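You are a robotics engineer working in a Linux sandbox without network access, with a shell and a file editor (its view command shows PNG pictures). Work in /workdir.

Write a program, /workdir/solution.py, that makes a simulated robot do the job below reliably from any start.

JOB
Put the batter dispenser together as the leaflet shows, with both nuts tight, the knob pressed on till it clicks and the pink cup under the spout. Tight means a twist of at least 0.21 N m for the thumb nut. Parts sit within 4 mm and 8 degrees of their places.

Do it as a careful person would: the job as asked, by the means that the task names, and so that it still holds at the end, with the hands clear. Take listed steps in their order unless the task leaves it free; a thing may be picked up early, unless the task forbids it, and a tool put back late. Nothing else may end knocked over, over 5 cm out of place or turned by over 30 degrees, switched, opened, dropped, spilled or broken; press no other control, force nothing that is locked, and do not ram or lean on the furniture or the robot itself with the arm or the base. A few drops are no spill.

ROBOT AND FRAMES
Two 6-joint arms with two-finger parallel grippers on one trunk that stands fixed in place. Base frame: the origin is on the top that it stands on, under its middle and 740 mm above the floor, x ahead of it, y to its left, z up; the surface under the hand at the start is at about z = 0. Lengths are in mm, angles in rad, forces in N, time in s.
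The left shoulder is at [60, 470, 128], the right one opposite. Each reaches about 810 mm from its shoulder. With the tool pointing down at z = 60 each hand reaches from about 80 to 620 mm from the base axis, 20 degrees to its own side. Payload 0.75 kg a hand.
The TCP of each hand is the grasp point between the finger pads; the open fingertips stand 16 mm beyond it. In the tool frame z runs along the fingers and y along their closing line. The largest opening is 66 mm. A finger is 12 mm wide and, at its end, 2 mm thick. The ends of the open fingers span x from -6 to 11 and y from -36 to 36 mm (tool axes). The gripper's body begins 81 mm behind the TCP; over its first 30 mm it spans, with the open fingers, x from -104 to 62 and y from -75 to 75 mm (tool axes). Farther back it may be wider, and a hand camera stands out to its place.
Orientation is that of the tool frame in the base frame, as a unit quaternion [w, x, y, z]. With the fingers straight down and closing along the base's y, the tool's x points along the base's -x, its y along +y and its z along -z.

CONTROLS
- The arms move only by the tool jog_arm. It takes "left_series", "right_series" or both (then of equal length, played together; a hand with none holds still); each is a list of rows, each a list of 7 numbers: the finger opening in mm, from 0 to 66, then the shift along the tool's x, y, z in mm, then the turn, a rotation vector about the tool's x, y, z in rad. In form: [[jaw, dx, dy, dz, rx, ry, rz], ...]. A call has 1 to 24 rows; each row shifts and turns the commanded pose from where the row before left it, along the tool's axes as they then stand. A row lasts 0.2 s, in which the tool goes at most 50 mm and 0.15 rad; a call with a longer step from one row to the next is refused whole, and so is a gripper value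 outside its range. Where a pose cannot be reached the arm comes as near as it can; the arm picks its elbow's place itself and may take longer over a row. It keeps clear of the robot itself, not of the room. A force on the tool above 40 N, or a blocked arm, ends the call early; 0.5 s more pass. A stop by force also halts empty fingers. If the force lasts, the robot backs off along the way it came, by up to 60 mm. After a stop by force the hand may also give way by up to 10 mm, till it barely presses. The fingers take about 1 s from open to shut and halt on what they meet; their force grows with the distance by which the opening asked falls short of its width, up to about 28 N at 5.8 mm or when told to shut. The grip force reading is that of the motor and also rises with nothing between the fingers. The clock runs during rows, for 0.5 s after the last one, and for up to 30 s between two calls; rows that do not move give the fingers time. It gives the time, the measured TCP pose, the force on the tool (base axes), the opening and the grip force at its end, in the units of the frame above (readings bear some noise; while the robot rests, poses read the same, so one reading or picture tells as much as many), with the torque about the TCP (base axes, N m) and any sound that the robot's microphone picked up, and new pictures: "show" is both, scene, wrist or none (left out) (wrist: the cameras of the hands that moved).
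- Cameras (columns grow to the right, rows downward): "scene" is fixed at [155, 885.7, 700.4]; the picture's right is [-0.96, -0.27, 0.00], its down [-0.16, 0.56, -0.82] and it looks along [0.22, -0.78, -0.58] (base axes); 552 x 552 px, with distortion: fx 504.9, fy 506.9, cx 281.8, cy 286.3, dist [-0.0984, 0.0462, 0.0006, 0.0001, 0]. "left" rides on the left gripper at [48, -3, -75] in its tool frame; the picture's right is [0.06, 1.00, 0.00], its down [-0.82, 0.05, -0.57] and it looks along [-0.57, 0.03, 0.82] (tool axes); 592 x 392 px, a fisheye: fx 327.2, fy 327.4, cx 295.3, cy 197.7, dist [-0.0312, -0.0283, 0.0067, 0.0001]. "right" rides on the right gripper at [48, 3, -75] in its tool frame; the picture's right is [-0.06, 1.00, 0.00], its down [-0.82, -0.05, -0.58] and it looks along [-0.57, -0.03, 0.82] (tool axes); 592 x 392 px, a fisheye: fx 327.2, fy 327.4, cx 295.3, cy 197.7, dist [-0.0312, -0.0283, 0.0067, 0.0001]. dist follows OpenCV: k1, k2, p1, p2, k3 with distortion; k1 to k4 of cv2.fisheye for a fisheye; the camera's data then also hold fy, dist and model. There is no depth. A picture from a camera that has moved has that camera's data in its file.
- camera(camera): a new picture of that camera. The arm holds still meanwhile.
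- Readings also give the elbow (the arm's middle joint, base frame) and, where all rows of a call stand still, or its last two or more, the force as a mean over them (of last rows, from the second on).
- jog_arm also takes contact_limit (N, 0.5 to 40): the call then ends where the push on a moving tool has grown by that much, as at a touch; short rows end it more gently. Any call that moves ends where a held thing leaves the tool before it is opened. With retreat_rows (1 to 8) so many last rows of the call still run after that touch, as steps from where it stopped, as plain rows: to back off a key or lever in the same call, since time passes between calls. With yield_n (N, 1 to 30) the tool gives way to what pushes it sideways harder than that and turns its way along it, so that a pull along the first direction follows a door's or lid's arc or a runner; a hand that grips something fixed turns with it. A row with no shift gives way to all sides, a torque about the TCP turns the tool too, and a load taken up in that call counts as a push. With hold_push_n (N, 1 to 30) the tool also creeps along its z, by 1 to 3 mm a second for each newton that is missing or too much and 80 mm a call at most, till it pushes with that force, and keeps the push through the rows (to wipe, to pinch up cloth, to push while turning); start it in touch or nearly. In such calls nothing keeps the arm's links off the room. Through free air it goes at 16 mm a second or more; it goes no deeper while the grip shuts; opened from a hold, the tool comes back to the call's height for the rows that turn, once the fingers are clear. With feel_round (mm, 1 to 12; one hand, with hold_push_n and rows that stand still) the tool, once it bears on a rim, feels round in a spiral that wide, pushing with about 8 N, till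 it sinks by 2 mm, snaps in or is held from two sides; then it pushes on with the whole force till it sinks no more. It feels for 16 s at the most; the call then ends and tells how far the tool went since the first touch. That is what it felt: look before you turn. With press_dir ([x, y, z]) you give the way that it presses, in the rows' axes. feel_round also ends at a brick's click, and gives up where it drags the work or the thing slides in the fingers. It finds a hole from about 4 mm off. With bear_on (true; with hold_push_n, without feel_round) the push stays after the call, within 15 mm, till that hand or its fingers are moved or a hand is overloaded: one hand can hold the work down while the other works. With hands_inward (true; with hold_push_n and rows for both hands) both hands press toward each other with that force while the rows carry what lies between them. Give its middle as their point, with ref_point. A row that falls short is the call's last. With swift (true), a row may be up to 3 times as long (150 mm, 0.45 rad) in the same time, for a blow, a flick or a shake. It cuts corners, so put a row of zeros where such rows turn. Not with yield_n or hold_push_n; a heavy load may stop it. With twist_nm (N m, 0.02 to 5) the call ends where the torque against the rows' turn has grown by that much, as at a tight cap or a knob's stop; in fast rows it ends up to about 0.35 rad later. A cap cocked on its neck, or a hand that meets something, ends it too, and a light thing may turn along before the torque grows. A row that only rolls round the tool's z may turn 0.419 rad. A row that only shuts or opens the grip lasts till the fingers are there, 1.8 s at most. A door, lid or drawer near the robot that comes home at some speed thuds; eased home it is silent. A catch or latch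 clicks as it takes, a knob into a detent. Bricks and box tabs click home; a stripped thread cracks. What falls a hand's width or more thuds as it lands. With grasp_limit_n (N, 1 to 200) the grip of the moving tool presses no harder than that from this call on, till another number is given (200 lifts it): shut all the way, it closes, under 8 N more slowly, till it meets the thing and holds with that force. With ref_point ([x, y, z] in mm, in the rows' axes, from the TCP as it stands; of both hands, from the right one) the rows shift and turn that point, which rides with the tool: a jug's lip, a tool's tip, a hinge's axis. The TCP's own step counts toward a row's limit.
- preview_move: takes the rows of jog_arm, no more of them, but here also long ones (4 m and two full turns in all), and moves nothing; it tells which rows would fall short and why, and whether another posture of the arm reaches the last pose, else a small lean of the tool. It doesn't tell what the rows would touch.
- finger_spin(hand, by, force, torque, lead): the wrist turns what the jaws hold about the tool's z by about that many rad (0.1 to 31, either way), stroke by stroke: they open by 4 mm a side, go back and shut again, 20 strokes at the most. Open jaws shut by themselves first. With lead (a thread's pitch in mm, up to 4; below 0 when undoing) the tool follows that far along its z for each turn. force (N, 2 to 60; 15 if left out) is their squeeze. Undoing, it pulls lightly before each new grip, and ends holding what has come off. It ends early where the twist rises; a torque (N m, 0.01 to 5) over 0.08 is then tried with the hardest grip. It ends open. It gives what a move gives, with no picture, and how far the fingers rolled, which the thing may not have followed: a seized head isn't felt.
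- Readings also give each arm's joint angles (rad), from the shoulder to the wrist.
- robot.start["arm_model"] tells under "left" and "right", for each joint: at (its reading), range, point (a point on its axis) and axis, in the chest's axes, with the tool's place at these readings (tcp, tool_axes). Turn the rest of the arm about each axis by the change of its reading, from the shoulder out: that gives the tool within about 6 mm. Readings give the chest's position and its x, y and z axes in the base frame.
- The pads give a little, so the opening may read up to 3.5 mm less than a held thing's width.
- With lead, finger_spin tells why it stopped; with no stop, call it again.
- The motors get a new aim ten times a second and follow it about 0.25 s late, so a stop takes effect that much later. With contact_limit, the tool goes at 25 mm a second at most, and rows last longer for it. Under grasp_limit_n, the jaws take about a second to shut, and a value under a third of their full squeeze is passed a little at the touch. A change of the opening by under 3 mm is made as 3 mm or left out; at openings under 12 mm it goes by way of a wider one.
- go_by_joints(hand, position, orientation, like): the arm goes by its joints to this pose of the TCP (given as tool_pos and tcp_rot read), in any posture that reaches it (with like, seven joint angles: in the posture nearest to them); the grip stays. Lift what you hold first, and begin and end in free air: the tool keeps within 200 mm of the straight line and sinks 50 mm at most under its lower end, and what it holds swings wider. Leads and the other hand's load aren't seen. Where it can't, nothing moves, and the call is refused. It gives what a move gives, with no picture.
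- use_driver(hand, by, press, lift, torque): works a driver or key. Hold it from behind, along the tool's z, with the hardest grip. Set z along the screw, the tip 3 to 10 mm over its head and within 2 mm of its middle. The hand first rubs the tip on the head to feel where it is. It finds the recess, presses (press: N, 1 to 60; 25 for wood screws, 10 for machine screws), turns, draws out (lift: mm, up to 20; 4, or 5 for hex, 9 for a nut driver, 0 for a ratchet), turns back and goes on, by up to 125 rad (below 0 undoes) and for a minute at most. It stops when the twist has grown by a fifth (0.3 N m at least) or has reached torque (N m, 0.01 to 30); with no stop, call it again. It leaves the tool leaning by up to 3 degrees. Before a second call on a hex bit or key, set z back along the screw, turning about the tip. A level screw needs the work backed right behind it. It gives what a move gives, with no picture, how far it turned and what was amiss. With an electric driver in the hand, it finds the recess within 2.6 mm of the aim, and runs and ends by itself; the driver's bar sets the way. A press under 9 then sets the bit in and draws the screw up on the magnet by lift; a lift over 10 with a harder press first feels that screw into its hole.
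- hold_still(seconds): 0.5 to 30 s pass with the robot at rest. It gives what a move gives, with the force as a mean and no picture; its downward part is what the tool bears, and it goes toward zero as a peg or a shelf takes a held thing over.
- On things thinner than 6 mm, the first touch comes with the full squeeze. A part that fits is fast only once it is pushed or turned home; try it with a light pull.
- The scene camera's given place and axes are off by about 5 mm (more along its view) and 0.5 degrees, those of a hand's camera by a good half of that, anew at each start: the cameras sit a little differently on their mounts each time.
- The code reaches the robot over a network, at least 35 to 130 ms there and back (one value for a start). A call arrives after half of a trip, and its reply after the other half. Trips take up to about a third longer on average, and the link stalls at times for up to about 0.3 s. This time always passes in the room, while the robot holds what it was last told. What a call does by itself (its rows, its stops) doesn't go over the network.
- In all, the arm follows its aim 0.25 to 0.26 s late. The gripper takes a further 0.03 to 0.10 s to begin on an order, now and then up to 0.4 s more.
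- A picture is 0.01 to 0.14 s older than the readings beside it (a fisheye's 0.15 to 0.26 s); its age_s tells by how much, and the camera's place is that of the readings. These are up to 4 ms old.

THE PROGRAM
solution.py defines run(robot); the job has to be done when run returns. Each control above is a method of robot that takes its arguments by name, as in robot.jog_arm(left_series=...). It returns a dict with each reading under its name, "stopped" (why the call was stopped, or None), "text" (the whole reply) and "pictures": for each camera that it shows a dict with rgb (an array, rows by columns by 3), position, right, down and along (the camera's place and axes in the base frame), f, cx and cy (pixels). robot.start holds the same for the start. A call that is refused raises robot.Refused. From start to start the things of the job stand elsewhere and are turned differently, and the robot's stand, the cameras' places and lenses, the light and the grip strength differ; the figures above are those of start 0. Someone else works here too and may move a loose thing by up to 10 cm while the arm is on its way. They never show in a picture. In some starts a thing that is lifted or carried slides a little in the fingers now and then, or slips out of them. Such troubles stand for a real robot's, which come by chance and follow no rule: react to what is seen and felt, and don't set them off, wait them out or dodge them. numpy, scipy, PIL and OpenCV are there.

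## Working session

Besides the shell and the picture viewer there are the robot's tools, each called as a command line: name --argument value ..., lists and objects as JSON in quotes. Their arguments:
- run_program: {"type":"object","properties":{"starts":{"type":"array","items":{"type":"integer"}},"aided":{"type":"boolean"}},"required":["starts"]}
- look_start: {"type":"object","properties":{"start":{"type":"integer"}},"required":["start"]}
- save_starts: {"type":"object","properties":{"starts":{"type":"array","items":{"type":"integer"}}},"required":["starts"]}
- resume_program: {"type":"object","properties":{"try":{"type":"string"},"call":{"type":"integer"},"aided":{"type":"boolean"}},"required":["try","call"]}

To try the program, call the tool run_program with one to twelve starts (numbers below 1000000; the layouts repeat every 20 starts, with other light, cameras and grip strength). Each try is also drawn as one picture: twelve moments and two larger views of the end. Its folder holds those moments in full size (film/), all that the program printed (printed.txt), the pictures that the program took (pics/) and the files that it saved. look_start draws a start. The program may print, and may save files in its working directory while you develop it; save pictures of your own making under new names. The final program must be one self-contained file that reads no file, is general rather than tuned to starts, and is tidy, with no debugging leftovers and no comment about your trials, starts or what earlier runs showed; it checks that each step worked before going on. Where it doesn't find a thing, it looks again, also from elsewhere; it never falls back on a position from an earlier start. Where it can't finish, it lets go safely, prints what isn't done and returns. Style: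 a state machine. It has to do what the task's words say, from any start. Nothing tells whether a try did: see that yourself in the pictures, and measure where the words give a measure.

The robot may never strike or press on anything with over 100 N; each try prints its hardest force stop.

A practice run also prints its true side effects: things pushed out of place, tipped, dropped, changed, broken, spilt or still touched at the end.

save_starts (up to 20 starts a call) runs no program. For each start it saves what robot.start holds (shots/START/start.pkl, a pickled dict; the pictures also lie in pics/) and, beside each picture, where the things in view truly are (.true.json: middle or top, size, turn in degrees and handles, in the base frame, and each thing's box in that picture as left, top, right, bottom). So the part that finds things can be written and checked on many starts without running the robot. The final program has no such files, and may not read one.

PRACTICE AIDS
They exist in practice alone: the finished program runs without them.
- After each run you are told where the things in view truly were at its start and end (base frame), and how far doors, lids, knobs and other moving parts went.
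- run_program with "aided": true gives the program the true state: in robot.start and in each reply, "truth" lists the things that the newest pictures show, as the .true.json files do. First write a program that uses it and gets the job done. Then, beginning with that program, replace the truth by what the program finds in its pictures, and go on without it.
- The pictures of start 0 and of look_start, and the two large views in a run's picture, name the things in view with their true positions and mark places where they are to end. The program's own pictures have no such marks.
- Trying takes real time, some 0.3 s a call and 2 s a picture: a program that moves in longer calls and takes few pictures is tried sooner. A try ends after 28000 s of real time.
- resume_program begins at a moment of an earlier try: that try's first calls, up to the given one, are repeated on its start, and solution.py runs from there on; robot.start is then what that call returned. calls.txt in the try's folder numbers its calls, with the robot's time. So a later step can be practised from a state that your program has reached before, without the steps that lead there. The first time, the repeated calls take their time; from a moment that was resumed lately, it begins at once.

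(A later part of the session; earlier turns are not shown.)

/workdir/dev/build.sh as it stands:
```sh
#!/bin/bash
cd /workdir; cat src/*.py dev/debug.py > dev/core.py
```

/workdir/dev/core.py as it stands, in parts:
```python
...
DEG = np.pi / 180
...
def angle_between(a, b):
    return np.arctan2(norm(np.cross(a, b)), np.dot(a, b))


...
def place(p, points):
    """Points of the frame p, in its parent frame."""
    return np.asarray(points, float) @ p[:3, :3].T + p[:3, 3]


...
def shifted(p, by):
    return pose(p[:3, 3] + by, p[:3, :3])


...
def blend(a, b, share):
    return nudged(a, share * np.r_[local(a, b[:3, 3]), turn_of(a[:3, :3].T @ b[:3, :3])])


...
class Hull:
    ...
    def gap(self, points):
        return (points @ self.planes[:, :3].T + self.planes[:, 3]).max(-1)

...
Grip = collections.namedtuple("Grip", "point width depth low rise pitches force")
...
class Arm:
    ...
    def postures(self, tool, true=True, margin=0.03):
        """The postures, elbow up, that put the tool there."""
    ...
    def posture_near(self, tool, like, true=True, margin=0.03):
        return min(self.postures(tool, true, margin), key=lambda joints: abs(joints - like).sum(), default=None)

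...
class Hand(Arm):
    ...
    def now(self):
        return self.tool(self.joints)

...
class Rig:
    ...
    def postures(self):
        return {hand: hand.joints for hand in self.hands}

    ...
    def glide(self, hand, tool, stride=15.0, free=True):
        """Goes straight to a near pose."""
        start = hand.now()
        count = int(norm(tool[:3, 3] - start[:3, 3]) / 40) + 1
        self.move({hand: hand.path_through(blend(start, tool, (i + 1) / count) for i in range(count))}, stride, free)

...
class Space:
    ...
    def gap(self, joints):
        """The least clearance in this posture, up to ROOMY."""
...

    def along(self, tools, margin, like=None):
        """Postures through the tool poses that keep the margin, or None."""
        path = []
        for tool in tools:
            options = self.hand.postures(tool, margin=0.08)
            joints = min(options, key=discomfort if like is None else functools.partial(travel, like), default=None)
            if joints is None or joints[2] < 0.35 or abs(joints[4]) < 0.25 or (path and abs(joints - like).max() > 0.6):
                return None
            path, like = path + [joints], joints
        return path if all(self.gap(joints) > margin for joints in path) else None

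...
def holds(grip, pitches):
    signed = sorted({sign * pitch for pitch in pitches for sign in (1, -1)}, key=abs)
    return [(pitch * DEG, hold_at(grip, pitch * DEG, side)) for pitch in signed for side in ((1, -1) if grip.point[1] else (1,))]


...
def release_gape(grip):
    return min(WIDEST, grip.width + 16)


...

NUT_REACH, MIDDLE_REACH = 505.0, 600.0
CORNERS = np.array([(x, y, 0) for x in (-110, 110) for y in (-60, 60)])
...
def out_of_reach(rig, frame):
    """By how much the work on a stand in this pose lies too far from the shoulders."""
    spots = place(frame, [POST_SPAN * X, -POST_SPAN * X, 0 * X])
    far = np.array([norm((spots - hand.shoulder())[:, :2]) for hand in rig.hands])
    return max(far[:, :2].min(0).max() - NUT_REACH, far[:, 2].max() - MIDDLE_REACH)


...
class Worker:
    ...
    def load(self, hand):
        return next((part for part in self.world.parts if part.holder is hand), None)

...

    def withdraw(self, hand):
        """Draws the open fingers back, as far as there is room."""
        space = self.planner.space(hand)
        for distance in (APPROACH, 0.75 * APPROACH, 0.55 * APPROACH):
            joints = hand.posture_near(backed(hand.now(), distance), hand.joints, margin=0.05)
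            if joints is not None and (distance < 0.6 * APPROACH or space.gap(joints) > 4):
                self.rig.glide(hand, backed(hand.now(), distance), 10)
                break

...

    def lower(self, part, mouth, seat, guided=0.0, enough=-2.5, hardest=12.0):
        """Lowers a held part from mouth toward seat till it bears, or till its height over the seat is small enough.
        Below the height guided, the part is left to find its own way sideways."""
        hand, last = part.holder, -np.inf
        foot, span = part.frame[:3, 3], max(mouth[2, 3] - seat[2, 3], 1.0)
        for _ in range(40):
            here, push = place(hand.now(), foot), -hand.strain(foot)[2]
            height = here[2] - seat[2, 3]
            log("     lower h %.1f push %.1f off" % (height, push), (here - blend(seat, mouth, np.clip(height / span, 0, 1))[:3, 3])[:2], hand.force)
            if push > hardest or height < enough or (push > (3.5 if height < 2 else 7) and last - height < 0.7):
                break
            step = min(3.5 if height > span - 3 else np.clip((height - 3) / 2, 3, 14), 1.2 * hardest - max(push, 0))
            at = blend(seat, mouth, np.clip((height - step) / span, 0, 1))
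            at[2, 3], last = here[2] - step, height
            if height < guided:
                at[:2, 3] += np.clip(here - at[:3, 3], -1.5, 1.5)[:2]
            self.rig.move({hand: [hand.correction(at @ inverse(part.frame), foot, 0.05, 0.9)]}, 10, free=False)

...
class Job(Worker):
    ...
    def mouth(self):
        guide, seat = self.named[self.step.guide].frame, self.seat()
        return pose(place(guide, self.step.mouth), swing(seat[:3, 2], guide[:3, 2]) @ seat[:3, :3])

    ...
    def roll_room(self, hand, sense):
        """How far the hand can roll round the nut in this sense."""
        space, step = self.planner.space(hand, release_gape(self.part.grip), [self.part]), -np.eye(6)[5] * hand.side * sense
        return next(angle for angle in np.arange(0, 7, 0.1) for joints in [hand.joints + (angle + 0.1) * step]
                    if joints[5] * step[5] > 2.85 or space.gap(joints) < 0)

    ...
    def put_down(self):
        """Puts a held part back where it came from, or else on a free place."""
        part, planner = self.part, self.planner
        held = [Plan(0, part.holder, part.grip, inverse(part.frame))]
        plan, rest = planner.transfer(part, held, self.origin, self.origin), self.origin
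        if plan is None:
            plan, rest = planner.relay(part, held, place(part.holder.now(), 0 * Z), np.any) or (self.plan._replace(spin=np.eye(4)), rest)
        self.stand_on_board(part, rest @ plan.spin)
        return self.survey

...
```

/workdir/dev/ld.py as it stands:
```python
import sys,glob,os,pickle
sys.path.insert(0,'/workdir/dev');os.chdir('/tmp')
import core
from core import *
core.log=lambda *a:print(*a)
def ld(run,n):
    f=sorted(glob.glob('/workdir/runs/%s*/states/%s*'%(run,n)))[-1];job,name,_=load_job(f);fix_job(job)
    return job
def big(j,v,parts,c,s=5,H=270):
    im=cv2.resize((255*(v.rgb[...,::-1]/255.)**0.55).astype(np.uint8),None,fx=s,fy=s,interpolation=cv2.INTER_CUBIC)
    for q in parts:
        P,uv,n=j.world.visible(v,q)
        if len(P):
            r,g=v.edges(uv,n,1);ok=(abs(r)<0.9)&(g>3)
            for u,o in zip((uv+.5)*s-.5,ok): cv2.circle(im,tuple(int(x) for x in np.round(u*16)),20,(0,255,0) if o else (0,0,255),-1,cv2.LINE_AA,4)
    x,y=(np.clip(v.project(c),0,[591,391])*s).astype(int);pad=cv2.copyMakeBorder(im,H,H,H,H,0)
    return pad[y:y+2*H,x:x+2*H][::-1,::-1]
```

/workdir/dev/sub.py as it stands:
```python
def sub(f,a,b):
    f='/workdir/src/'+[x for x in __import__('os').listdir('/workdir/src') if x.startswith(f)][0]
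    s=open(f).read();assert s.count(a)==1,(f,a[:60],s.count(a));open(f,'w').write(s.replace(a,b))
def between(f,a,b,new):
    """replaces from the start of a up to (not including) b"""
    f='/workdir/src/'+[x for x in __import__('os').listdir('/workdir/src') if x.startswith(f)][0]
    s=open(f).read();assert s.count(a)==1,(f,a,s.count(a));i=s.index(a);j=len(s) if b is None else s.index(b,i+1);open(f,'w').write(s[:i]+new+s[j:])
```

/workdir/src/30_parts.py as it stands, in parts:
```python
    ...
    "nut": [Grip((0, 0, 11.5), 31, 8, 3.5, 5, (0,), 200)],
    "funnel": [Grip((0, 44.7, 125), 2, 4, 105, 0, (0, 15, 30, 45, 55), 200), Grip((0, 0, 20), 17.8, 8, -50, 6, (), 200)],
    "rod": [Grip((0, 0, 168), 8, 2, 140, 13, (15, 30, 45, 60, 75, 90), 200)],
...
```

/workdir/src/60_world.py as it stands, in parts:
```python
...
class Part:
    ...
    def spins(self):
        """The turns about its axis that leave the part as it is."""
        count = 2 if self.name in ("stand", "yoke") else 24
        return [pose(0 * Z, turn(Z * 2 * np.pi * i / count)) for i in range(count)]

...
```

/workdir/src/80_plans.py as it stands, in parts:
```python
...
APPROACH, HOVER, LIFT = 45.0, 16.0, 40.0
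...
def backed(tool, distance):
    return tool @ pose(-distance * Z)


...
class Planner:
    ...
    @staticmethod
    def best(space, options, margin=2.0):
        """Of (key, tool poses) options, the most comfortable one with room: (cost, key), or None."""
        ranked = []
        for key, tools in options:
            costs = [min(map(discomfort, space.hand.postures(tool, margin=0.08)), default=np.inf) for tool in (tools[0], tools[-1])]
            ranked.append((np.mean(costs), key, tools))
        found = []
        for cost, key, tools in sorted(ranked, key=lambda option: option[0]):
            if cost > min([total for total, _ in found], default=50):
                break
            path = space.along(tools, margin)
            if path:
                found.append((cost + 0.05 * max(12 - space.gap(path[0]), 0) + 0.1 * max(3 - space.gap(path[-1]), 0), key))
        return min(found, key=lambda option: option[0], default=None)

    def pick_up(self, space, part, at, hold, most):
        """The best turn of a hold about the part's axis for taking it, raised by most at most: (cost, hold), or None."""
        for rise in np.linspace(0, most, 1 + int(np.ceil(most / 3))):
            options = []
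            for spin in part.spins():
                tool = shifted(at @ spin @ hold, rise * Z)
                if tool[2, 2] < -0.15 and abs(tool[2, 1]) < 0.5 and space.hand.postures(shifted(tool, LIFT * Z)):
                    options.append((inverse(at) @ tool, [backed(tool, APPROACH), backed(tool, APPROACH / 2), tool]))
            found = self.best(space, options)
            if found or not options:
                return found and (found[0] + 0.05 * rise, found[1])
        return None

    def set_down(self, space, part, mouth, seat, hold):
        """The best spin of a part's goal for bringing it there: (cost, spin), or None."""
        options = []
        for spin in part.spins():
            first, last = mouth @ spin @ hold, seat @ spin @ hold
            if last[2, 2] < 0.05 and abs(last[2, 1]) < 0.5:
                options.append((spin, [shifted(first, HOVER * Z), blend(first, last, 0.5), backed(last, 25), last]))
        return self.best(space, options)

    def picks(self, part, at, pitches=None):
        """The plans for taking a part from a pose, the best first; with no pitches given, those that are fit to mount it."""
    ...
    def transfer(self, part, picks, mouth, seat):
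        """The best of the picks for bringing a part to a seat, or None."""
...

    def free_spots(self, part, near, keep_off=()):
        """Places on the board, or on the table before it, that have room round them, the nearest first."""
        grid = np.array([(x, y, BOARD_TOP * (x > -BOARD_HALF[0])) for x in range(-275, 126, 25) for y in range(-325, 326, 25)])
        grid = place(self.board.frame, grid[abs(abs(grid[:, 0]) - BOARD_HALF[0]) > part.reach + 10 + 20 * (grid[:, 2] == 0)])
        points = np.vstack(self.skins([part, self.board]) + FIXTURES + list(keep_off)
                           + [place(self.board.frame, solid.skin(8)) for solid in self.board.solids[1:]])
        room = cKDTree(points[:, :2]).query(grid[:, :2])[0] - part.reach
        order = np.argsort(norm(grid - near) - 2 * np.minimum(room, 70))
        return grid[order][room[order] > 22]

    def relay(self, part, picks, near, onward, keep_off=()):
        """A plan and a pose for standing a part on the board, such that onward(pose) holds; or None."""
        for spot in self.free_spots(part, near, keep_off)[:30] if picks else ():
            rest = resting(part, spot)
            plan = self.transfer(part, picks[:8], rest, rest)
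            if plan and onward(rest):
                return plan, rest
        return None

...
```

```bash
cd /workdir; cat > /tmp/e.py <<'E'
exec(open('/workdir/dev/sub.py').read())
sub('75','''    def along(self, tools, margin, like=None):
        """Postures through the tool poses that keep the margin, or None."""
        path = []
''','''    def along(self, tools, margins):
        """Postures through the tool poses that keep their margins, or None."""
        path, like = [], None
''')
sub('75','all(self.gap(joints) > margin for joints in path)','all(self.gap(joints) > margin for joints, margin in zip(path, np.broadcast_to(margins, len(path))))')
sub('80','def best(space, options, margin=2.0):','def best(space, options, margins):')
sub('80','space.along(tools, margin)','space.along(tools, margins)')
sub('80','''            found = self.best(space, options)
''','''            found = self.best(space, options, (7, 2, 1.5))
''')
sub('80','''blend(first, last, 0.5), backed(last, 25), last]))
        return self.best(space, options)''','''blend(first, last, 0.5), backed(last, APPROACH), last]))
        return self.best(space, options, (6, 2, 7, 1.5))''')
sub('80','''    def free_spots(''','''    def putting_by(self, part, picks, rest):
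        return self.transfer(part, picks[:8], shifted(rest, (LIFT - HOVER) * Z), rest)

    def free_spots(''')
s=open('/workdir/src/80_plans.py').read().replace('self.transfer(part, picks[:8], rest, rest)','self.putting_by(part, picks, rest)');open('/workdir/src/80_plans.py','w').write(s)
sub('90','planner.transfer(part, held, self.origin, self.origin), self.origin','planner.putting_by(part, held, self.origin), self.origin')
between('86','    def withdraw(self, hand):','    def lower','''    def retreat(self, hand, shifts, stride):
        """Makes the first of some short moves that ends with room round the hand, or else the roomiest."""
        space, gaps = self.planner.space(hand), []
        for shift in shifts:
            joints = hand.posture_near(shifted(hand.now(), shift), hand.joints, margin=0.05)
            gaps.append(min(space.gap(joints), 4) if joints is not None and abs(joints - hand.joints).max() < 1 else -np.inf)
        if max(gaps) > -np.inf:
            self.rig.glide(hand, shifted(hand.now(), shifts[np.argmax(gaps)]), stride)

    def withdraw(self, hand):
        self.retreat(hand, [-share * APPROACH * hand.now()[:3, 2] for share in (1, 0.75, 0.55)], 10)

    def rise(self, hand, height):
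        self.retreat(hand, [share * height * Z for share in (1, 0.7, 0.4)], 15)

''')
sub('90','''        return next(angle for angle in np.arange(0, 7, 0.1) for joints in [hand.joints + (angle + 0.1) * step]
                    if joints[5] * step[5] > 2.85 or space.gap(joints) < 0)''','''        least = min(space.gap(hand.joints) - 0.5, 0)
        return next(angle for angle in np.arange(0, 7, 0.1) for joints in [hand.joints + (angle + 0.1) * step]
                    if joints[5] * step[5] > 2.85 or space.gap(joints) < (least if angle < 0.5 else 0))''')
E
python3 /tmp/e.py; dev/build.sh; export OMP_NUM_THREADS=1; timeout 560 python3 dev/dry.py all 2>&1 | tail -30
```

```text
0 0 43s ok relays ['second'] 
1 0 51s ok relays ['cup', 'first'] carry
2 0 16s BAD there is no way to take the funnel in choose_grasp at the funnel in the yoke: [ 490.1 -231.7   14.5] [ 0.  -0.6  4.6] deg relays ['second'] carry
3 0 45s ok relays ['second'] carry
4 0 40s ok relays ['cup', 'second'] carry
5 0 32s ok relays [] 
7 0 48s ok relays ['second', 'knob'] carry
8 0 47s ok relays ['cup', 'second'] carry
9 0 32s ok relays ['first'] carry
10 0 34s ok relays ['second', 'funnel'] 
11 0 42s ok relays ['second'] 
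13 0 17s BAD the nut is not in sight in next_step at the second nut tight:  relays ['cup', 'first'] carry
15 0 30s ok relays ['second'] 
```

```bash
cd /workdir; cat > /tmp/a.py <<'E'
exec(open('/workdir/dev/ld.py').read())
j=pickle.load(open('/tmp/dry_2_0.pkl','rb'));p=j.part;P=j.planner
pk=P.picks(p,p.frame);print([(round(k.cost,2),k.hand.name,round(angle_between(k.hold[:3,2],-Z)/DEG)) for k in pk])
seat=j.seat();mouth=j.mouth()
for h in j.rig.hands:
  sp=P.space(h,release_gape(p.grip),[p],True,[place(seat,p.skin)])
  for pitch,hold in holds(p.grip,(30,45,55)):
    best=None
    for spin in p.spins():
        first,last=mouth@spin@hold,seat@spin@hold
        qs=[min(h.postures(t,margin=0.08),key=discomfort,default=None) for t in [shifted(first, HOVER * Z), blend(first, last, 0.5), backed(last, APPROACH), last]]
        if all(q is not None for q in qs):
            g=[round(float(sp.gap(q)),1) for q in qs];m=min(min(q[2]-0.35,abs(q[4])-0.25) for q in qs)
            if m>0 and (best is None or min(g)>min(best[0])): best=(g,np.round(qs[0],2).tolist(),np.round(qs[3],2).tolist())
    print(h.name,round(pitch/DEG),best)
E
python3 /tmp/a.py
```

```text
[(np.float64(0.01), 'right', 0), (np.float64(0.02), 'right', 0), (np.float64(0.05), 'right', 15), (np.float64(0.05), 'right', 15), (np.float64(0.15), 'right', 30), (np.float64(0.16), 'right', 30), (np.float64(0.47), 'right', 15), (np.float64(0.48), 'right', 15), (np.float64(0.7), 'right', 30), (np.float64(0.71), 'right', 30)]
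left -30 ([47.0, 22.9, 14.4, 1.8], [0.84, 0.25, 1.0, 0.45, 1.59, 2.18], [0.85, 0.2, 1.46, 0.48, 1.22, 2.0])
left -30 ([50.0, 23.7, 14.2, 1.6], [0.97, 0.19, 1.09, -0.2, 1.38, -2.76], [0.97, 0.15, 1.53, -0.24, 0.99, -2.66])
left 30 ([50.0, 21.9, 12.1, 2.9], [0.84, 0.27, 0.97, 0.13, 1.39, -0.25], [0.84, 0.22, 1.44, 0.15, 0.98, -0.31])
left 30 ([50.0, 21.2, 12.5, 2.9], [0.98, 0.19, 1.08, 0.18, 1.37, -0.37], [0.98, 0.15, 1.52, 0.22, 0.98, -0.45])
left 45 ([50.0, 21.4, 7.4, -1.7], [0.74, 0.18, 1.21, 0.47, 1.11, -0.69], [0.74, 0.18, 1.59, 0.61, 0.77, -0.94])
left 45 ([50.0, 21.9, 7.2, -1.7], [1.05, 0.04, 1.39, 0.03, 0.92, -0.06], [1.05, 0.06, 1.76, 0.04, 0.54, -0.07])
left -45 ([50.0, 24.7, 9.1, -4.4], [0.7, 0.26, 1.1, 0.78, 1.62, 1.8], [0.7, 0.26, 1.49, 0.81, 1.34, 1.52])
left -45 ([50.0, 24.3, 9.3, -4.6], [0.74, 0.17, 1.23, 0.47, 1.1, 2.44], [0.74, 0.18, 1.6, 0.62, 0.77, 2.2])
left -55 ([50.0, 26.4, 5.0, -8.1], [0.65, 0.24, 1.23, 0.96, 1.55, 1.68], [0.65, 0.27, 1.57, 1.0, 1.34, 1.37])
left -55 ([31.2, 26.4, 5.0, -8.1], [0.63, 0.7, 0.47, 0.98, 1.74, 1.92], [0.63, 0.59, 1.06, 0.97, 1.46, 1.53])
left 55 ([50.0, 23.6, 3.6, -6.0], [0.65, 0.24, 1.22, 0.82, 1.15, -1.11], [0.65, 0.27, 1.56, 1.0, 0.92, -1.45])
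left 55 ([50.0, 23.6, 3.5, -6.1], [0.71, 0.1, 1.41, 0.91, 1.27, -1.3], [0.71, 0.14, 1.74, 1.04, 1.06, -1.63])
right -30 None
right -30 None
right 30 None
right 30 None
right 45 ([50.0, 22.1, 7.2, -2.0], [0.98, 0.34, 0.95, 0.45, 1.18, -0.59], [0.98, 0.31, 1.38, 0.57, 0.82, -0.81])
right 45 ([50.0, 22.1, 7.2, -2.0], [1.13, 0.36, 0.92, -0.44, 1.23, 0.65], [1.13, 0.32, 1.36, -0.56, 0.88, 0.89])
right -45 ([50.0, 24.4, 8.7, -4.7], [0.83, 0.67, 0.4, 0.52, 1.44, 2.52], [0.83, 0.51, 1.09, 0.62, 0.99, 2.23])
right -45 ([50.0, 24.7, 8.7, -4.9], [1.07, 0.32, 0.99, 0.2, 1.06, 2.91], [1.07, 0.3, 1.41, 0.27, 0.67, 2.8])
right -55 ([50.0, 26.1, 4.8, -8.8], [0.8, 0.47, 0.85, 0.7, 1.11, 2.31], [0.8, 0.45, 1.27, 0.9, 0.82, 1.97])
right -55 ([50.0, 26.1, 4.8, -8.8], [1.31, 0.53, 0.74, -0.67, 1.21, -2.3], [1.31, 0.49, 1.2, -0.84, 0.91, -1.95])
right 55 ([50.0, 23.5, 3.2, -6.3], [1.16, 0.26, 1.16, -0.15, 0.77, 0.21], [1.16, 0.28, 1.52, -0.3, 0.41, 0.39])
right 55 ([50.0, 23.5, 3.2, -6.3], [0.95, 0.24, 1.19, 0.1, 0.75, -0.09], [0.96, 0.27, 1.54, 0.16, 0.38, -0.16])
```

```bash
cd /workdir; cat > /tmp/e.py <<'E'
exec(open('/workdir/dev/sub.py').read())
sub('30','Grip((0, 44.7, 125), 2, 4, 105, 0, (0, 15, 30, 45, 55), 200)','Grip((0, 44.3, 133), 4, -3, 105, 0, (0, 15, 30, 40), 200)')
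sub('82','NUT_REACH, MIDDLE_REACH = 505.0, 600.0','NUT_REACH, MIDDLE_REACH = 505.0, np.array([600.0, 575.0])')
sub('82','far[:, 2].max() - MIDDLE_REACH)','(far[:, 2] - MIDDLE_REACH).max())')
E
python3 /tmp/e.py; dev/build.sh; export OMP_NUM_THREADS=1; timeout 570 python3 dev/dry.py 0,1,2,3,4,7,8,9,10 2>&1 | tail -30; grep -A12 "choose_grasp the funnel" /tmp/dry_{0,2,10}_0.txt | grep "plan " | cut -c1-100
```

```text
0 0 40s ok relays ['second'] 
1 0 48s ok relays ['cup', 'first'] carry
2 0 37s ok relays ['cup', 'first'] carry
3 0 44s ok relays ['second'] carry
4 0 41s ok relays ['cup', 'second'] carry
7 0 49s ok relays ['second', 'knob'] carry
8 0 45s ok relays ['cup', 'second'] carry
9 0 32s ok relays ['first'] carry
10 0 32s ok relays ['second', 'funnel'] 
/tmp/dry_0_0.txt-plan right 0.51 pitch 30 None
/tmp/dry_2_0.txt-plan right 0.16 pitch 30 None
/tmp/dry_10_0.txt-plan right 3.00 pitch 90 [369.5 -74.8  20.7]
/tmp/dry_10_0.txt-plan left 1.59 pitch 40 None
```

run_program --starts '[60,61,62,67,68,70,71,72,73,77,79,69]' --aided true

```text
start 60: the simulator could not run this start; take another

start 61: the simulator could not run this start; take another

start 62: the simulator could not run this start; take another

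start 67: the program ran to its end; ended at 1521 s after 788 calls; force stops 0; side effects: none; picture: runs/032_start67/film.png
truly, at the start (base frame, mm): dispenser stand middle [240.0, 15.0, 97.0], turned 10.0 degrees; small pink cup middle [478.0, -55.0, 27.0], turned 84.0 degrees; funnel yoke middle [351.0, 313.0, 28.0], turned 0.0 degrees; batter funnel middle [369.0, -257.0, 80.0], turned -160.0 degrees; valve rod middle [466.0, -157.0, 105.0], turned -90.0 degrees; valve spring middle [229.0, -162.0, 26.0], turned -19.0 degrees; funnel lid middle [219.0, -272.0, 27.0], turned -123.0 degrees; thumb nut middle [208.0, 206.0, 21.0], turned 63.0 degrees; thumb nut middle [448.0, 88.0, 21.0], turned -99.0 degrees; valve knob middle [589.0, 80.0, 13.0], turned 121.0 degrees; dispenser board middle [366.0, 28.0, 20.0], turned -90.0 degrees; dispenser leaflet middle [647.0, 343.0, 133.0], turned -91.0 degrees
truly, at the end (base frame, mm): dispenser stand middle [294.0, 13.0, 103.0], turned 81.0 degrees; small pink cup middle [295.0, 12.0, 53.0], turned 137.0 degrees; funnel yoke middle [294.0, 13.0, 176.0], turned -99.0 degrees; batter funnel middle [295.0, 13.0, 151.0], turned -129.0 degrees; valve rod middle [295.0, 14.0, 177.0], turned -59.0 degrees; funnel lid middle [295.0, 14.0, 226.0], turned 118.0 degrees; thumb nut middle [279.0, -81.0, 188.0], turned -128.0 degrees; thumb nut middle [309.0, 106.0, 188.0], turned -132.0 degrees; valve knob middle [589.0, 80.0, 13.0], turned 121.0 degrees; dispenser leaflet middle [647.0, 343.0, 133.0], turned -91.0 degrees; dispenser board middle [366.0, 28.0, 20.0], turned -90.0 degrees; steamer cloth middle [472.0, -535.0, 27.0], its own corners [[395.0, -482.0, 3.0], [361.0, -587.0, 2.0], [506.0, -607.0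, 0.0], [500.0, -397.0, 47.0]], 25% lying open; purple puto pack middle [146.0, -685.0, 23.0], turned 3.0 degrees
Trouble in choose_grasp: there is no way to take the knob
Trouble in choose_grasp: there is no way to take the knob
Trouble in choose_grasp: there is no way to take the knob
Trouble in choose_grasp: there is no way to take the knob

start 68: the program ran to its end; ended at 558 s after 278 calls; force stops 0; side effects: dispenser stand is still touched; picture: runs/032_start68/film.png
truly, at the start (base frame, mm): dispenser stand middle [496.0, 11.0, 97.0], turned -174.0 degrees; small pink cup middle [258.0, -24.0, 27.0], turned 142.0 degrees; funnel yoke middle [351.0, 313.0, 28.0], turned 0.0 degrees; batter funnel middle [448.0, -314.0, 80.0], turned -140.0 degrees; valve rod middle [466.0, -157.0, 105.0], turned -90.0 degrees; valve spring middle [198.0, -200.0, 14.0], turned -50.0 degrees; funnel lid middle [235.0, -292.0, 27.0], turned 116.0 degrees; thumb nut middle [220.0, 148.0, 21.0], turned -167.0 degrees; thumb nut middle [411.0, 217.0, 21.0], turned -155.0 degrees; valve knob middle [361.0, 121.0, 25.0], turned -29.0 degrees; dispenser board middle [366.0, 28.0, 20.0], turned -90.0 degrees; dispenser leaflet middle [645.0, 342.0, 133.0], turned -91.0 degrees
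truly, at the end (base frame, mm): dispenser stand middle [465.0, 8.0, 101.0], turned -177.0 degrees; small pink cup middle [141.0, -24.0, 15.0], turned 128.0 degrees; funnel yoke middle [351.0, 313.0, 28.0], turned 0.0 degrees; batter funnel middle [448.0, -314.0, 80.0], turned -140.0 degrees; valve rod middle [466.0, -157.0, 105.0], turned -90.0 degrees; valve spring middle [198.0, -200.0, 14.0], turned -50.0 degrees; funnel lid middle [235.0, -292.0, 27.0], turned 116.0 degrees; thumb nut middle [220.0, 148.0, 21.0], turned -167.0 degrees; thumb nut middle [411.0, 217.0, 21.0], turned -155.0 degrees; valve knob middle [361.0, 121.0, 25.0], turned -29.0 degrees; dispenser board middle [366.0, 28.0, 20.0], turned -90.0 degrees; dispenser leaflet middle [645.0, 342.0, 133.0], turned -91.0 degrees
Trouble in ready_stand: a move was stopped: stopped in row 6 (left hand): the arm was blocked; the commanded pose is now the measured one
Trouble in ready_stand: a move was stopped: stopped in row 5 (left hand): the arm was blocked; the commanded pose is now the measured one
Trouble in ready_stand: a move was stopped: stopped in row 6 (left hand): the arm was blocked; the commanded pose is now the measured one
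Trouble in ready_stand: a move was stopped: stopped in row 6 (left hand): the arm was blocked; the commanded pose is now the measured one

start 70: the simulator could not run this start; take another

start 71: the simulator could not run this start; take another

start 72: the simulator could not run this start; take another

start 73: the simulator could not run this start; take another

start 77: the simulator could not run this start; take another

start 79: the simulator could not run this start; take another

start 69: the simulator could not run this start; take another
```

```bash
cd /workdir; ls -d runs/032*; for d in runs/032*; do echo $d $(wc -l < $d/log.txt 2>/dev/null) $(tail -1 $d/log.txt 2>/dev/null | cut -c1-100); done; free -g; df -h /workdir /tmp | cat; du -sh runs
```

```text
runs/032_start60
runs/032_start61
runs/032_start62
runs/032_start67
runs/032_start68
runs/032_start69
runs/032_start70
runs/032_start71
runs/032_start72
runs/032_start73
runs/032_start77
runs/032_start79
runs/032_start60 30 28 157 cup bonus 0.08 support 0.49 492 [474.3 -59.9 34.4] tilt 148
runs/032_start61 44 28 1610 nut bonus 0.16 support 0.83 418 [428.9 7.7 20.8] tilt 5
runs/032_start62 29 28 1588 cup bonus 0.10 support 0.46 448 [258.9 -97.5 35. ] tilt 155
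runs/032_start67 571 788 2606 STATE recover the knob pressed on
runs/032_start68 270 278 1891 STATE recover the cup in the ring
runs/032_start69 21 28 1574 yoke bonus 0.04 support 0.89 2096 [352.6 214.7 26.9] tilt 0
runs/032_start70 19 28 893 yoke bonus 0.04 support 0.81 1873 [356. 317.2 27.6] tilt 0
runs/032_start71 10 28 1561 leaflet bonus 0.06 support 0.48 607 [690.3 322.2 101.8] tilt 31
runs/032_start72 19 28 1589 yoke bonus 0.04 support 0.87 1836 [349.1 316.9 27.7] tilt 0
runs/032_start73 15 28 789 lid bonus 0.09 support 0.27 626 [ 199.3 -232.8 28.4] tilt 148
runs/032_start77 15 28 854 lid bonus 0.13 support 0.47 1110 [ 272.1 -343.2 16. ] tilt 180
runs/032_start79 15 28 1563 lid bonus 0.10 support 0.28 858 [ 229. -306.8 24.1] tilt 148
               total        used        free      shared  buff/cache   available
Mem:               3           0           3           0           0           3
Swap:              0           0           0
Filesystem      Size  Used Avail Use% Mounted on
/dev/vda        252G  4.6G   77G   6% /
/dev/vda        252G  4.6G   77G   6% /
3.1G	runs
```

```bash
cd /workdir; grep -E "stand \[|site|TROUBLE|carried|bear|<jog_arm> stopped" runs/032_start68/log.txt | sed 's/array//g; s/  */ /g' | head -24 | cut -c1-190; grep -E "bear|carried" runs/032_start67/log.txt | sed 's/array//g; s/  */ /g' | cut -c1-190
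```

```text
 32 1622 stand [494.5 5.9 7.6] [-0.4 3.4 5.7] deg reach 193
 32 1623 site [300. -24. 12.] [ 0. 0. 75.7] deg ['cup']
 32 1623 STATE clear_site the cup in the ring
 65 1663 stand [494. 6.5 8. ] [-0.3 3.4 5.7] deg reach 193
 65 1663 site [300. -24. 12.] [ 0. 0. 75.7] deg []
 89 1688 bear [(([ -1.5, -1.1, -25.3]), ([ 2.1, -2.7, -9.4])), (([ -1.6, -3.5, -17.8]), ([ -2.5, -5. , -15.9]))]
 90 1690 bear [(([ 1.4, 0.1, -21.6]), ([ 4.2, -2.6, -11.6])), (([ 0.5, 0.7, -14.4]), ([ 1.7, -0.9, -14.9]))]
 91 1691 <jog_arm> stopped in row 6 (left hand): the arm was blocked; the commanded pose is now the measured one stops so far: 1 | stopped in row 6 (left hand): the arm was blocked; the comm
 92 1692 TROUBLE a move was stopped: stopped in row 6 (left hand): the arm was blocked; the commanded pose is now the measured one
 124 1734 stand [486.5 5. 8.5] [-0.3 3.4 5.1] deg reach 189
 124 1735 site [300. -24. 12.] [ 0. 0. 75.1] deg []
 148 1757 bear [(([ -1.9, 1. , -22.8]), ([ -1.8, 1. , -11.8])), (([ -2. , -1.5, -13.8]), ([ -2.7, -4.4, -15.3]))]
 149 1758 bear [(([ 1.6, 0.7, -17.3]), ([ 6.5, -4.2, -9.5])), (([ 1.4, 0.4, -9. ]), ([ 3.1, 4.3, -12.5]))]
 150 1759 bear [(([ 0.7, -1. , -15.9]), ([ 14.2, -10.7, -9.6])), (([ 0.2, 0.5, -8.9]), ([ 6.5, 10.6, -8.5]))]
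 151 1760 <jog_arm> stopped in row 5 (left hand): the arm was blocked; the commanded pose is now the measured one stops so far: 2 | stopped in row 5 (left hand): the arm was blocked; the com
 152 1761 TROUBLE a move was stopped: stopped in row 5 (left hand): the arm was blocked; the commanded pose is now the measured one
 186 1799 stand [479.3 4.5 8. ] [-0.3 3.4 4.1] deg reach 185
 186 1800 site [300. -36. 12.] [ 0. 0. 74.1] deg []
 209 1820 bear [(([ -2. , -0.3, -24.3]), ([ -2. , 0.8, -11.7])), (([ -2.2, -1.6, -16.8]), ([ -1.6, -3.9, -14.6]))]
 210 1821 bear [(([ 0.8, -0.7, -19.6]), ([ 9.3, -8.7, -8.1])), (([ 1. , -0.2, -4.5]), ([ -1.5, -4.2, -17.4]))]
 211 1822 <jog_arm> stopped in row 6 (left hand): the arm was blocked; the commanded pose is now the measured one stops so far: 3 | stopped in row 6 (left hand): the arm was blocked; the com
 212 1823 TROUBLE a move was stopped: stopped in row 6 (left hand): the arm was blocked; the commanded pose is now the measured one
 248 1862 stand [471.6 3.4 7.7] [-0.4 3.4 3. ] deg reach 181
 248 1862 site [300. -36. 12.] [ 0. 0. 73.] deg []
 60 1648 bear [(([ -1.5, 1.2, -11.2]), ([ -6.9, 6.2, -12.1])), (([-1. , -3.2, -7.5]), ([ -0.7, -2.1, -13.5]))]
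 61 1649 bear [(([ 0.6, -0.1, -4.8]), ([ -2.9, 1.6, -14.8])), (([ 0.6, -0.7, -4.8]), ([ 1.1, -0.8, -11.9]))]
 63 1652 bear [(([ 0.9, -0.7, -0.7]), ([ -8. , 7.4, -14.9])), (([ 0.2, 1. , -2.9]), ([ 1.9, 4.2, -11.3]))]
 65 1655 bear [(([ 1.1, -0. , -3.1]), ([ 5.4, -4.7, -12.3])), (([-1.7, 1.3, -3.3]), ([-0.8, 7.6, -9.7]))]
 67 1658 bear [(([-0.3, 1.6, 2.1]), ([ -0.1, 4.5, -11.7])), (([ 1.2, -1. , 1.8]), ([ -4.8, -6.6, -11.2]))]
 68 1659 bear [(([-0.3, 2.1, 1.7]), ([-0.2, 1.1, -7.5])), (([ 1.6, -0.7, 0.6]), ([ 0.2, -1.2, -7.7]))]
 69 1661 bear [(([-0. , 1.6, 3.6]), ([-5.8, 11.7, 7.7])), (([ 0.9, -1.2, 3.5]), ([ 0.9, -6.3, 8.3]))]
 70 1662 carried [('[301. 108.2 165.4] [ 72.2 139.9 -15.6] deg', ([ 1.4, -1.1, -2.1]), 15.6), ('[272.4 -81.3 159.8] [-167.1 36.3 37. ] deg', ([-1.3, -2.3, -3.9]), 15.6)]
```

```bash
cd /workdir; cat src/50_view.py | sed -n 1,175p; head -24 src/10_geometry.py
```

```text
# ------------------------------------------------------------------------- pictures

COARSE = 5


def sample(image, pixels):
    flat = np.asarray(pixels, np.float32).reshape(-1, 2)
    padded = np.vstack([flat, np.zeros((256 - len(flat) % 256, 2), np.float32)]).reshape(-1, 256, 2)
    out = cv2.remap(image, padded, None, cv2.INTER_LINEAR, borderMode=cv2.BORDER_REPLICATE)
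    return out.reshape(padded.size // 2, -1)[:len(flat)].reshape(pixels.shape[:-1] + image.shape[2:])


def structure(image, blur):
    """The direction of the edges at each pixel, at twice its angle, and their energy."""
    gx, gy = [np.atleast_3d(cv2.Sobel(image, cv2.CV_32F, i, 1 - i, scale=1 / 8)) for i in (1, 0)]
    return cv2.GaussianBlur(np.dstack([(gx * gx - gy * gy).sum(2), 2 * (gx * gy).sum(2), (gx * gx + gy * gy).sum(2)]), (0, 0), blur)


def camera_pose(picture):
    u, _, v = np.linalg.svd(np.c_[picture["right"], picture["down"], picture["along"]])
    return pose(picture["position"], u @ v)


class Mount:
    """The place of a fixed camera, or a small shake of a single picture."""

    def __init__(self, at):
        self.pose = at

    def absorb(self, step):
        self.pose = nudged(self.pose, step)


class View:
    """One picture, with the postures and openings of the arms when it was taken."""

    def __init__(self, picture, owner, joints, openings):
        self.owner, self.joints, self.openings = owner, joints, openings
        self.rgb, self.shake = np.asarray(picture["rgb"]), Mount(np.eye(4))
        self.focal, self.centre = np.array([picture["f"], picture["fy"]]), np.array([picture["cx"], picture["cy"]])
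        self.distortion, self.fisheye = np.array(picture["dist"], float), picture["model"] == "fisheye"
        self.image = cv2.GaussianBlur(16 * np.sqrt(self.rgb.astype(np.float32) + 8), (0, 0), 0.7)
        self.free = np.zeros(self.rgb.shape[:2], np.float32)
        self.free[3:-3, 3:-3] = 1
        self.cache = {}
        self.locate()
        if self.fisheye:
            self.mask_fingers()

    def locate(self):
        if self.fisheye:
            self.pose = self.owner.tool(self.joints[self.owner]) @ self.owner.mount @ self.shake.pose
        else:
            self.pose = self.owner.pose @ self.shake.pose
        self.eye = self.pose[:3, 3]

    def mask_fingers(self):
        rows, columns = np.indices(self.free.shape)
        hidden = (np.hypot(columns - self.centre[0], rows - self.centre[1]) > 0.95 * self.focal[0]).astype(np.uint8)
        for hull in finger_hulls(round(self.openings[self.owner])):
            points = local(self.owner.mount, hull.skin(4))
            points = points[points[:, 2] > 0.3 * norm(points)]
            if len(points) > 2:
                cv2.fillConvexPoly(hidden, cv2.convexHull(self.pixels(points).round().astype(np.int32)), 1)
        self.free *= 1 - cv2.dilate(hidden, np.ones((7, 7), np.uint8))

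    def pixels(self, points):
        k = self.distortion
        if self.fisheye:
            radius = norm(points[..., :2]) + 1e-9
            angle = np.minimum(np.arctan2(radius, points[..., 2]), 1.5)
            s = angle * angle
            gain = angle * (1 + s * (k[0] + s * (k[1] + s * (k[2] + s * k[3])))) / radius
            return points[..., :2] * gain[..., None] * self.focal + self.centre
        flat = points[..., :2] / np.maximum(points[..., 2:], 1e-3)
        s = np.minimum((flat * flat).sum(-1, keepdims=True), 2)
        slant = 2 * (flat @ k[[3, 2]])[..., None]
        return (flat * (1 + s * (k[0] + s * (k[1] + s * k[4])) + slant) + s * k[[3, 2]]) * self.focal + self.centre

    def project(self, points):
        return self.pixels(local(self.pose, points))

    def rays(self, pixels):
        lens = np.array([[self.focal[0], 0, self.centre[0]], [0, self.focal[1], self.centre[1]], [0, 0, 1]])
        undistort = cv2.fisheye.undistortPoints if self.fisheye else cv2.undistortPoints
        flat = undistort(np.asarray(pixels, float).reshape(-1, 1, 2), lens, self.distortion).reshape(-1, 2)
        return unit(np.c_[flat, np.ones(len(flat))]) @ self.pose[:3, :3].T

    def normals(self, points, tangents):
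        pixels = self.project(points)
        along = unit(self.project(points + 0.1 * tangents) - pixels)
        return pixels, np.stack([along[..., 1], -along[..., 0]], -1)

    def slopes(self, points, normals):
        """Pixels along the normals for each motion of the points about the origin."""
        moved = self.project(points[:, None] + 0.01 * np.eye(3)) - self.project(points)[:, None]
        gain = (moved * normals[:, None]).sum(2) / 0.01
        return np.c_[gain, np.cross(points, gain)]

    def tints(self):
        """A mask for each colour of the scene; the table's green sets the white balance."""
        logs = np.log(cv2.GaussianBlur(self.rgb.astype(np.float32), (0, 0), 0.8) + 4)
        warm, cool = logs[..., 0] - logs[..., 1], logs[..., 2] - logs[..., 1]
        level = logs.max(2) - np.percentile(logs.max(2)[self.free > 0], 70)
        table = (warm < -0.1) & (abs(cool + 0.13) < 0.15) & (level > -0.6)
        if table.sum() > 3000:
            warm, cool = warm - np.median(warm[table]) - 0.22, cool - np.median(cool[table]) - 0.13
        lit, yellow = level > -0.85, warm - cool
        timber = lit & (yellow > 0.28) & (warm < 0.4)
        limit = 0.6 * np.median(yellow[timber]) if timber.sum() > 3000 else 0.26
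        neutral = (yellow < limit) & (yellow > -0.25) & (warm > -0.11) & (warm < 0.25)
        masks = dict(green=lit & (warm < -0.13) & (cool < 0.02), wood=lit & (yellow > limit) & (warm < 0.4) & (cool < -0.12),
                     pale=neutral & (level > -0.45), steel=neutral, black=~lit & (abs(warm) < 0.3) & (abs(yellow) < 0.3),
                     blue=(level > -1.2) & (yellow < -0.35), red=(warm > 0.45) & (cool < 0.12 * warm) & (cool > -0.3 * warm),
                     pink=(warm > 0.3) & (cool > 0.1 * warm))
        tensor = structure(logs.mean(2, keepdims=True), 1.5)
        masks["glint"] = np.clip(np.sqrt((tensor[..., 2] - norm(tensor[..., :2])).clip(0) / 2) / 0.02 - 0.6, 0, 1)
        return {name: (mask * self.free).astype(np.float32) for name, mask in masks.items()}

    def shores(self):
        """A picture whose only edges lie between wood and table."""
        green, wood = [cv2.distanceTransform((cv2.blur(self.tints[name], (5, 5)) < 0.7).astype(np.uint8), cv2.DIST_L2, 3)
                       for name in ("green", "wood")]
        return np.clip(green - wood, -3, 3)[..., None] * 10

    def edges(self, pixels, normals, reach):
        """Distance along each normal to the likeliest edge, and that edge's strength."""
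        image = self.image if reach < COARSE else self.shores
        span = int(np.ceil(2 * reach)) + 2
        steps = np.arange(-span, span + 0.1, 0.5)
        across = pixels[:, None] + steps[:, None] * normals[:, None]
        along = (normals[:, ::-1] * [-1, 1])[:, None]
        profile = sum(sample(image, across + k * along) for k in (-1, 0, 1)) / 3
        strength, steps = norm(profile[:, 2:] - profile[:, :-2]), steps[2:-2]
        a, b, c = strength[:, :-2], strength[:, 1:-1], strength[:, 2:]
        merit = np.where((b > a) & (b >= c), b / (b + 10) * np.exp(-0.5 * (steps / reach) ** 2), 0)
        best = (np.arange(len(pixels)), merit.argmax(1))
        a, b, c = a[best], b[best], c[best]
        return steps[best[1]] + 0.25 * (a - c) / np.minimum(a - 2 * b + c, -1e-6), np.where(merit[best] > 0, b, 0)

    def agreement(self, pixels, normals, blur, glint=False):
        """How well the picture's edges near the pixels lie across the normals, -1 to 1."""
        if (blur, glint) not in self.cache:
            tensor = structure(40 * cv2.GaussianBlur(self.tints["glint"], (0, 0), 2) if glint else self.image, 0.7)
            grain = tensor[..., :2] / (tensor[..., 2:] + 25) * self.free[..., None]
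            self.cache[blur, glint] = cv2.GaussianBlur(grain, (0, 0), blur)
        grain = sample(self.cache[blur, glint], pixels)
        nx, ny = normals[..., 0], normals[..., 1]
        return grain[..., 0] * (nx * nx - ny * ny) + grain[..., 1] * 2 * nx * ny

    def match(self, pixels, normals, search, glint):
        """Slides an outline over the picture, whole if the search is wide, else side by side: distances and weights."""
        steps = np.linspace(-search, search, 25 if search > 8 else 17)
        shifts = np.stack(np.meshgrid(steps, steps), -1).reshape(-1, 2)
        merits = self.agreement(pixels + shifts[:, None], normals, 1.5 if search > 8 else 0.5, glint)
        out = pixels - pixels.mean(0)
        sides = (np.arctan2(out[:, 1], out[:, 0]) * 3 / np.pi + 3).astype(int) * (search <= 8 and len(pixels) > 90)
        miss, weight = np.zeros((2, len(pixels)))
        for side in np.unique(sides):
            merit = merits[:, sides == side].mean(1) * (1 - 0.1 * (norm(shifts) / search) ** 2)
            miss[sides == side] = normals[sides == side] @ shifts[merit.argmax()]
            weight[sides == side] = 0.1 * max(merit.max() - 0.15, 0)
        return miss, weight


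"""Puts the batter dispenser together: cup, yoke, nuts, funnel, rod, spring, lid, knob.

All parts are found and followed by fitting their outlines to the pictures. The same
fit calibrates both arms, so poses below are true poses: 4 x 4 matrices, in mm.
"""
import collections
import functools
import itertools

import cv2
import numpy as np
from scipy.sparse.csgraph import shortest_path
from scipy.spatial import ConvexHull, cKDTree
from scipy.spatial.transform import Rotation

X, Y, Z = np.eye(3)
DEG = np.pi / 180


# ------------------------------------------------------------------------- geometry

def norm(v):
    return np.linalg.norm(v, axis=-1)
```

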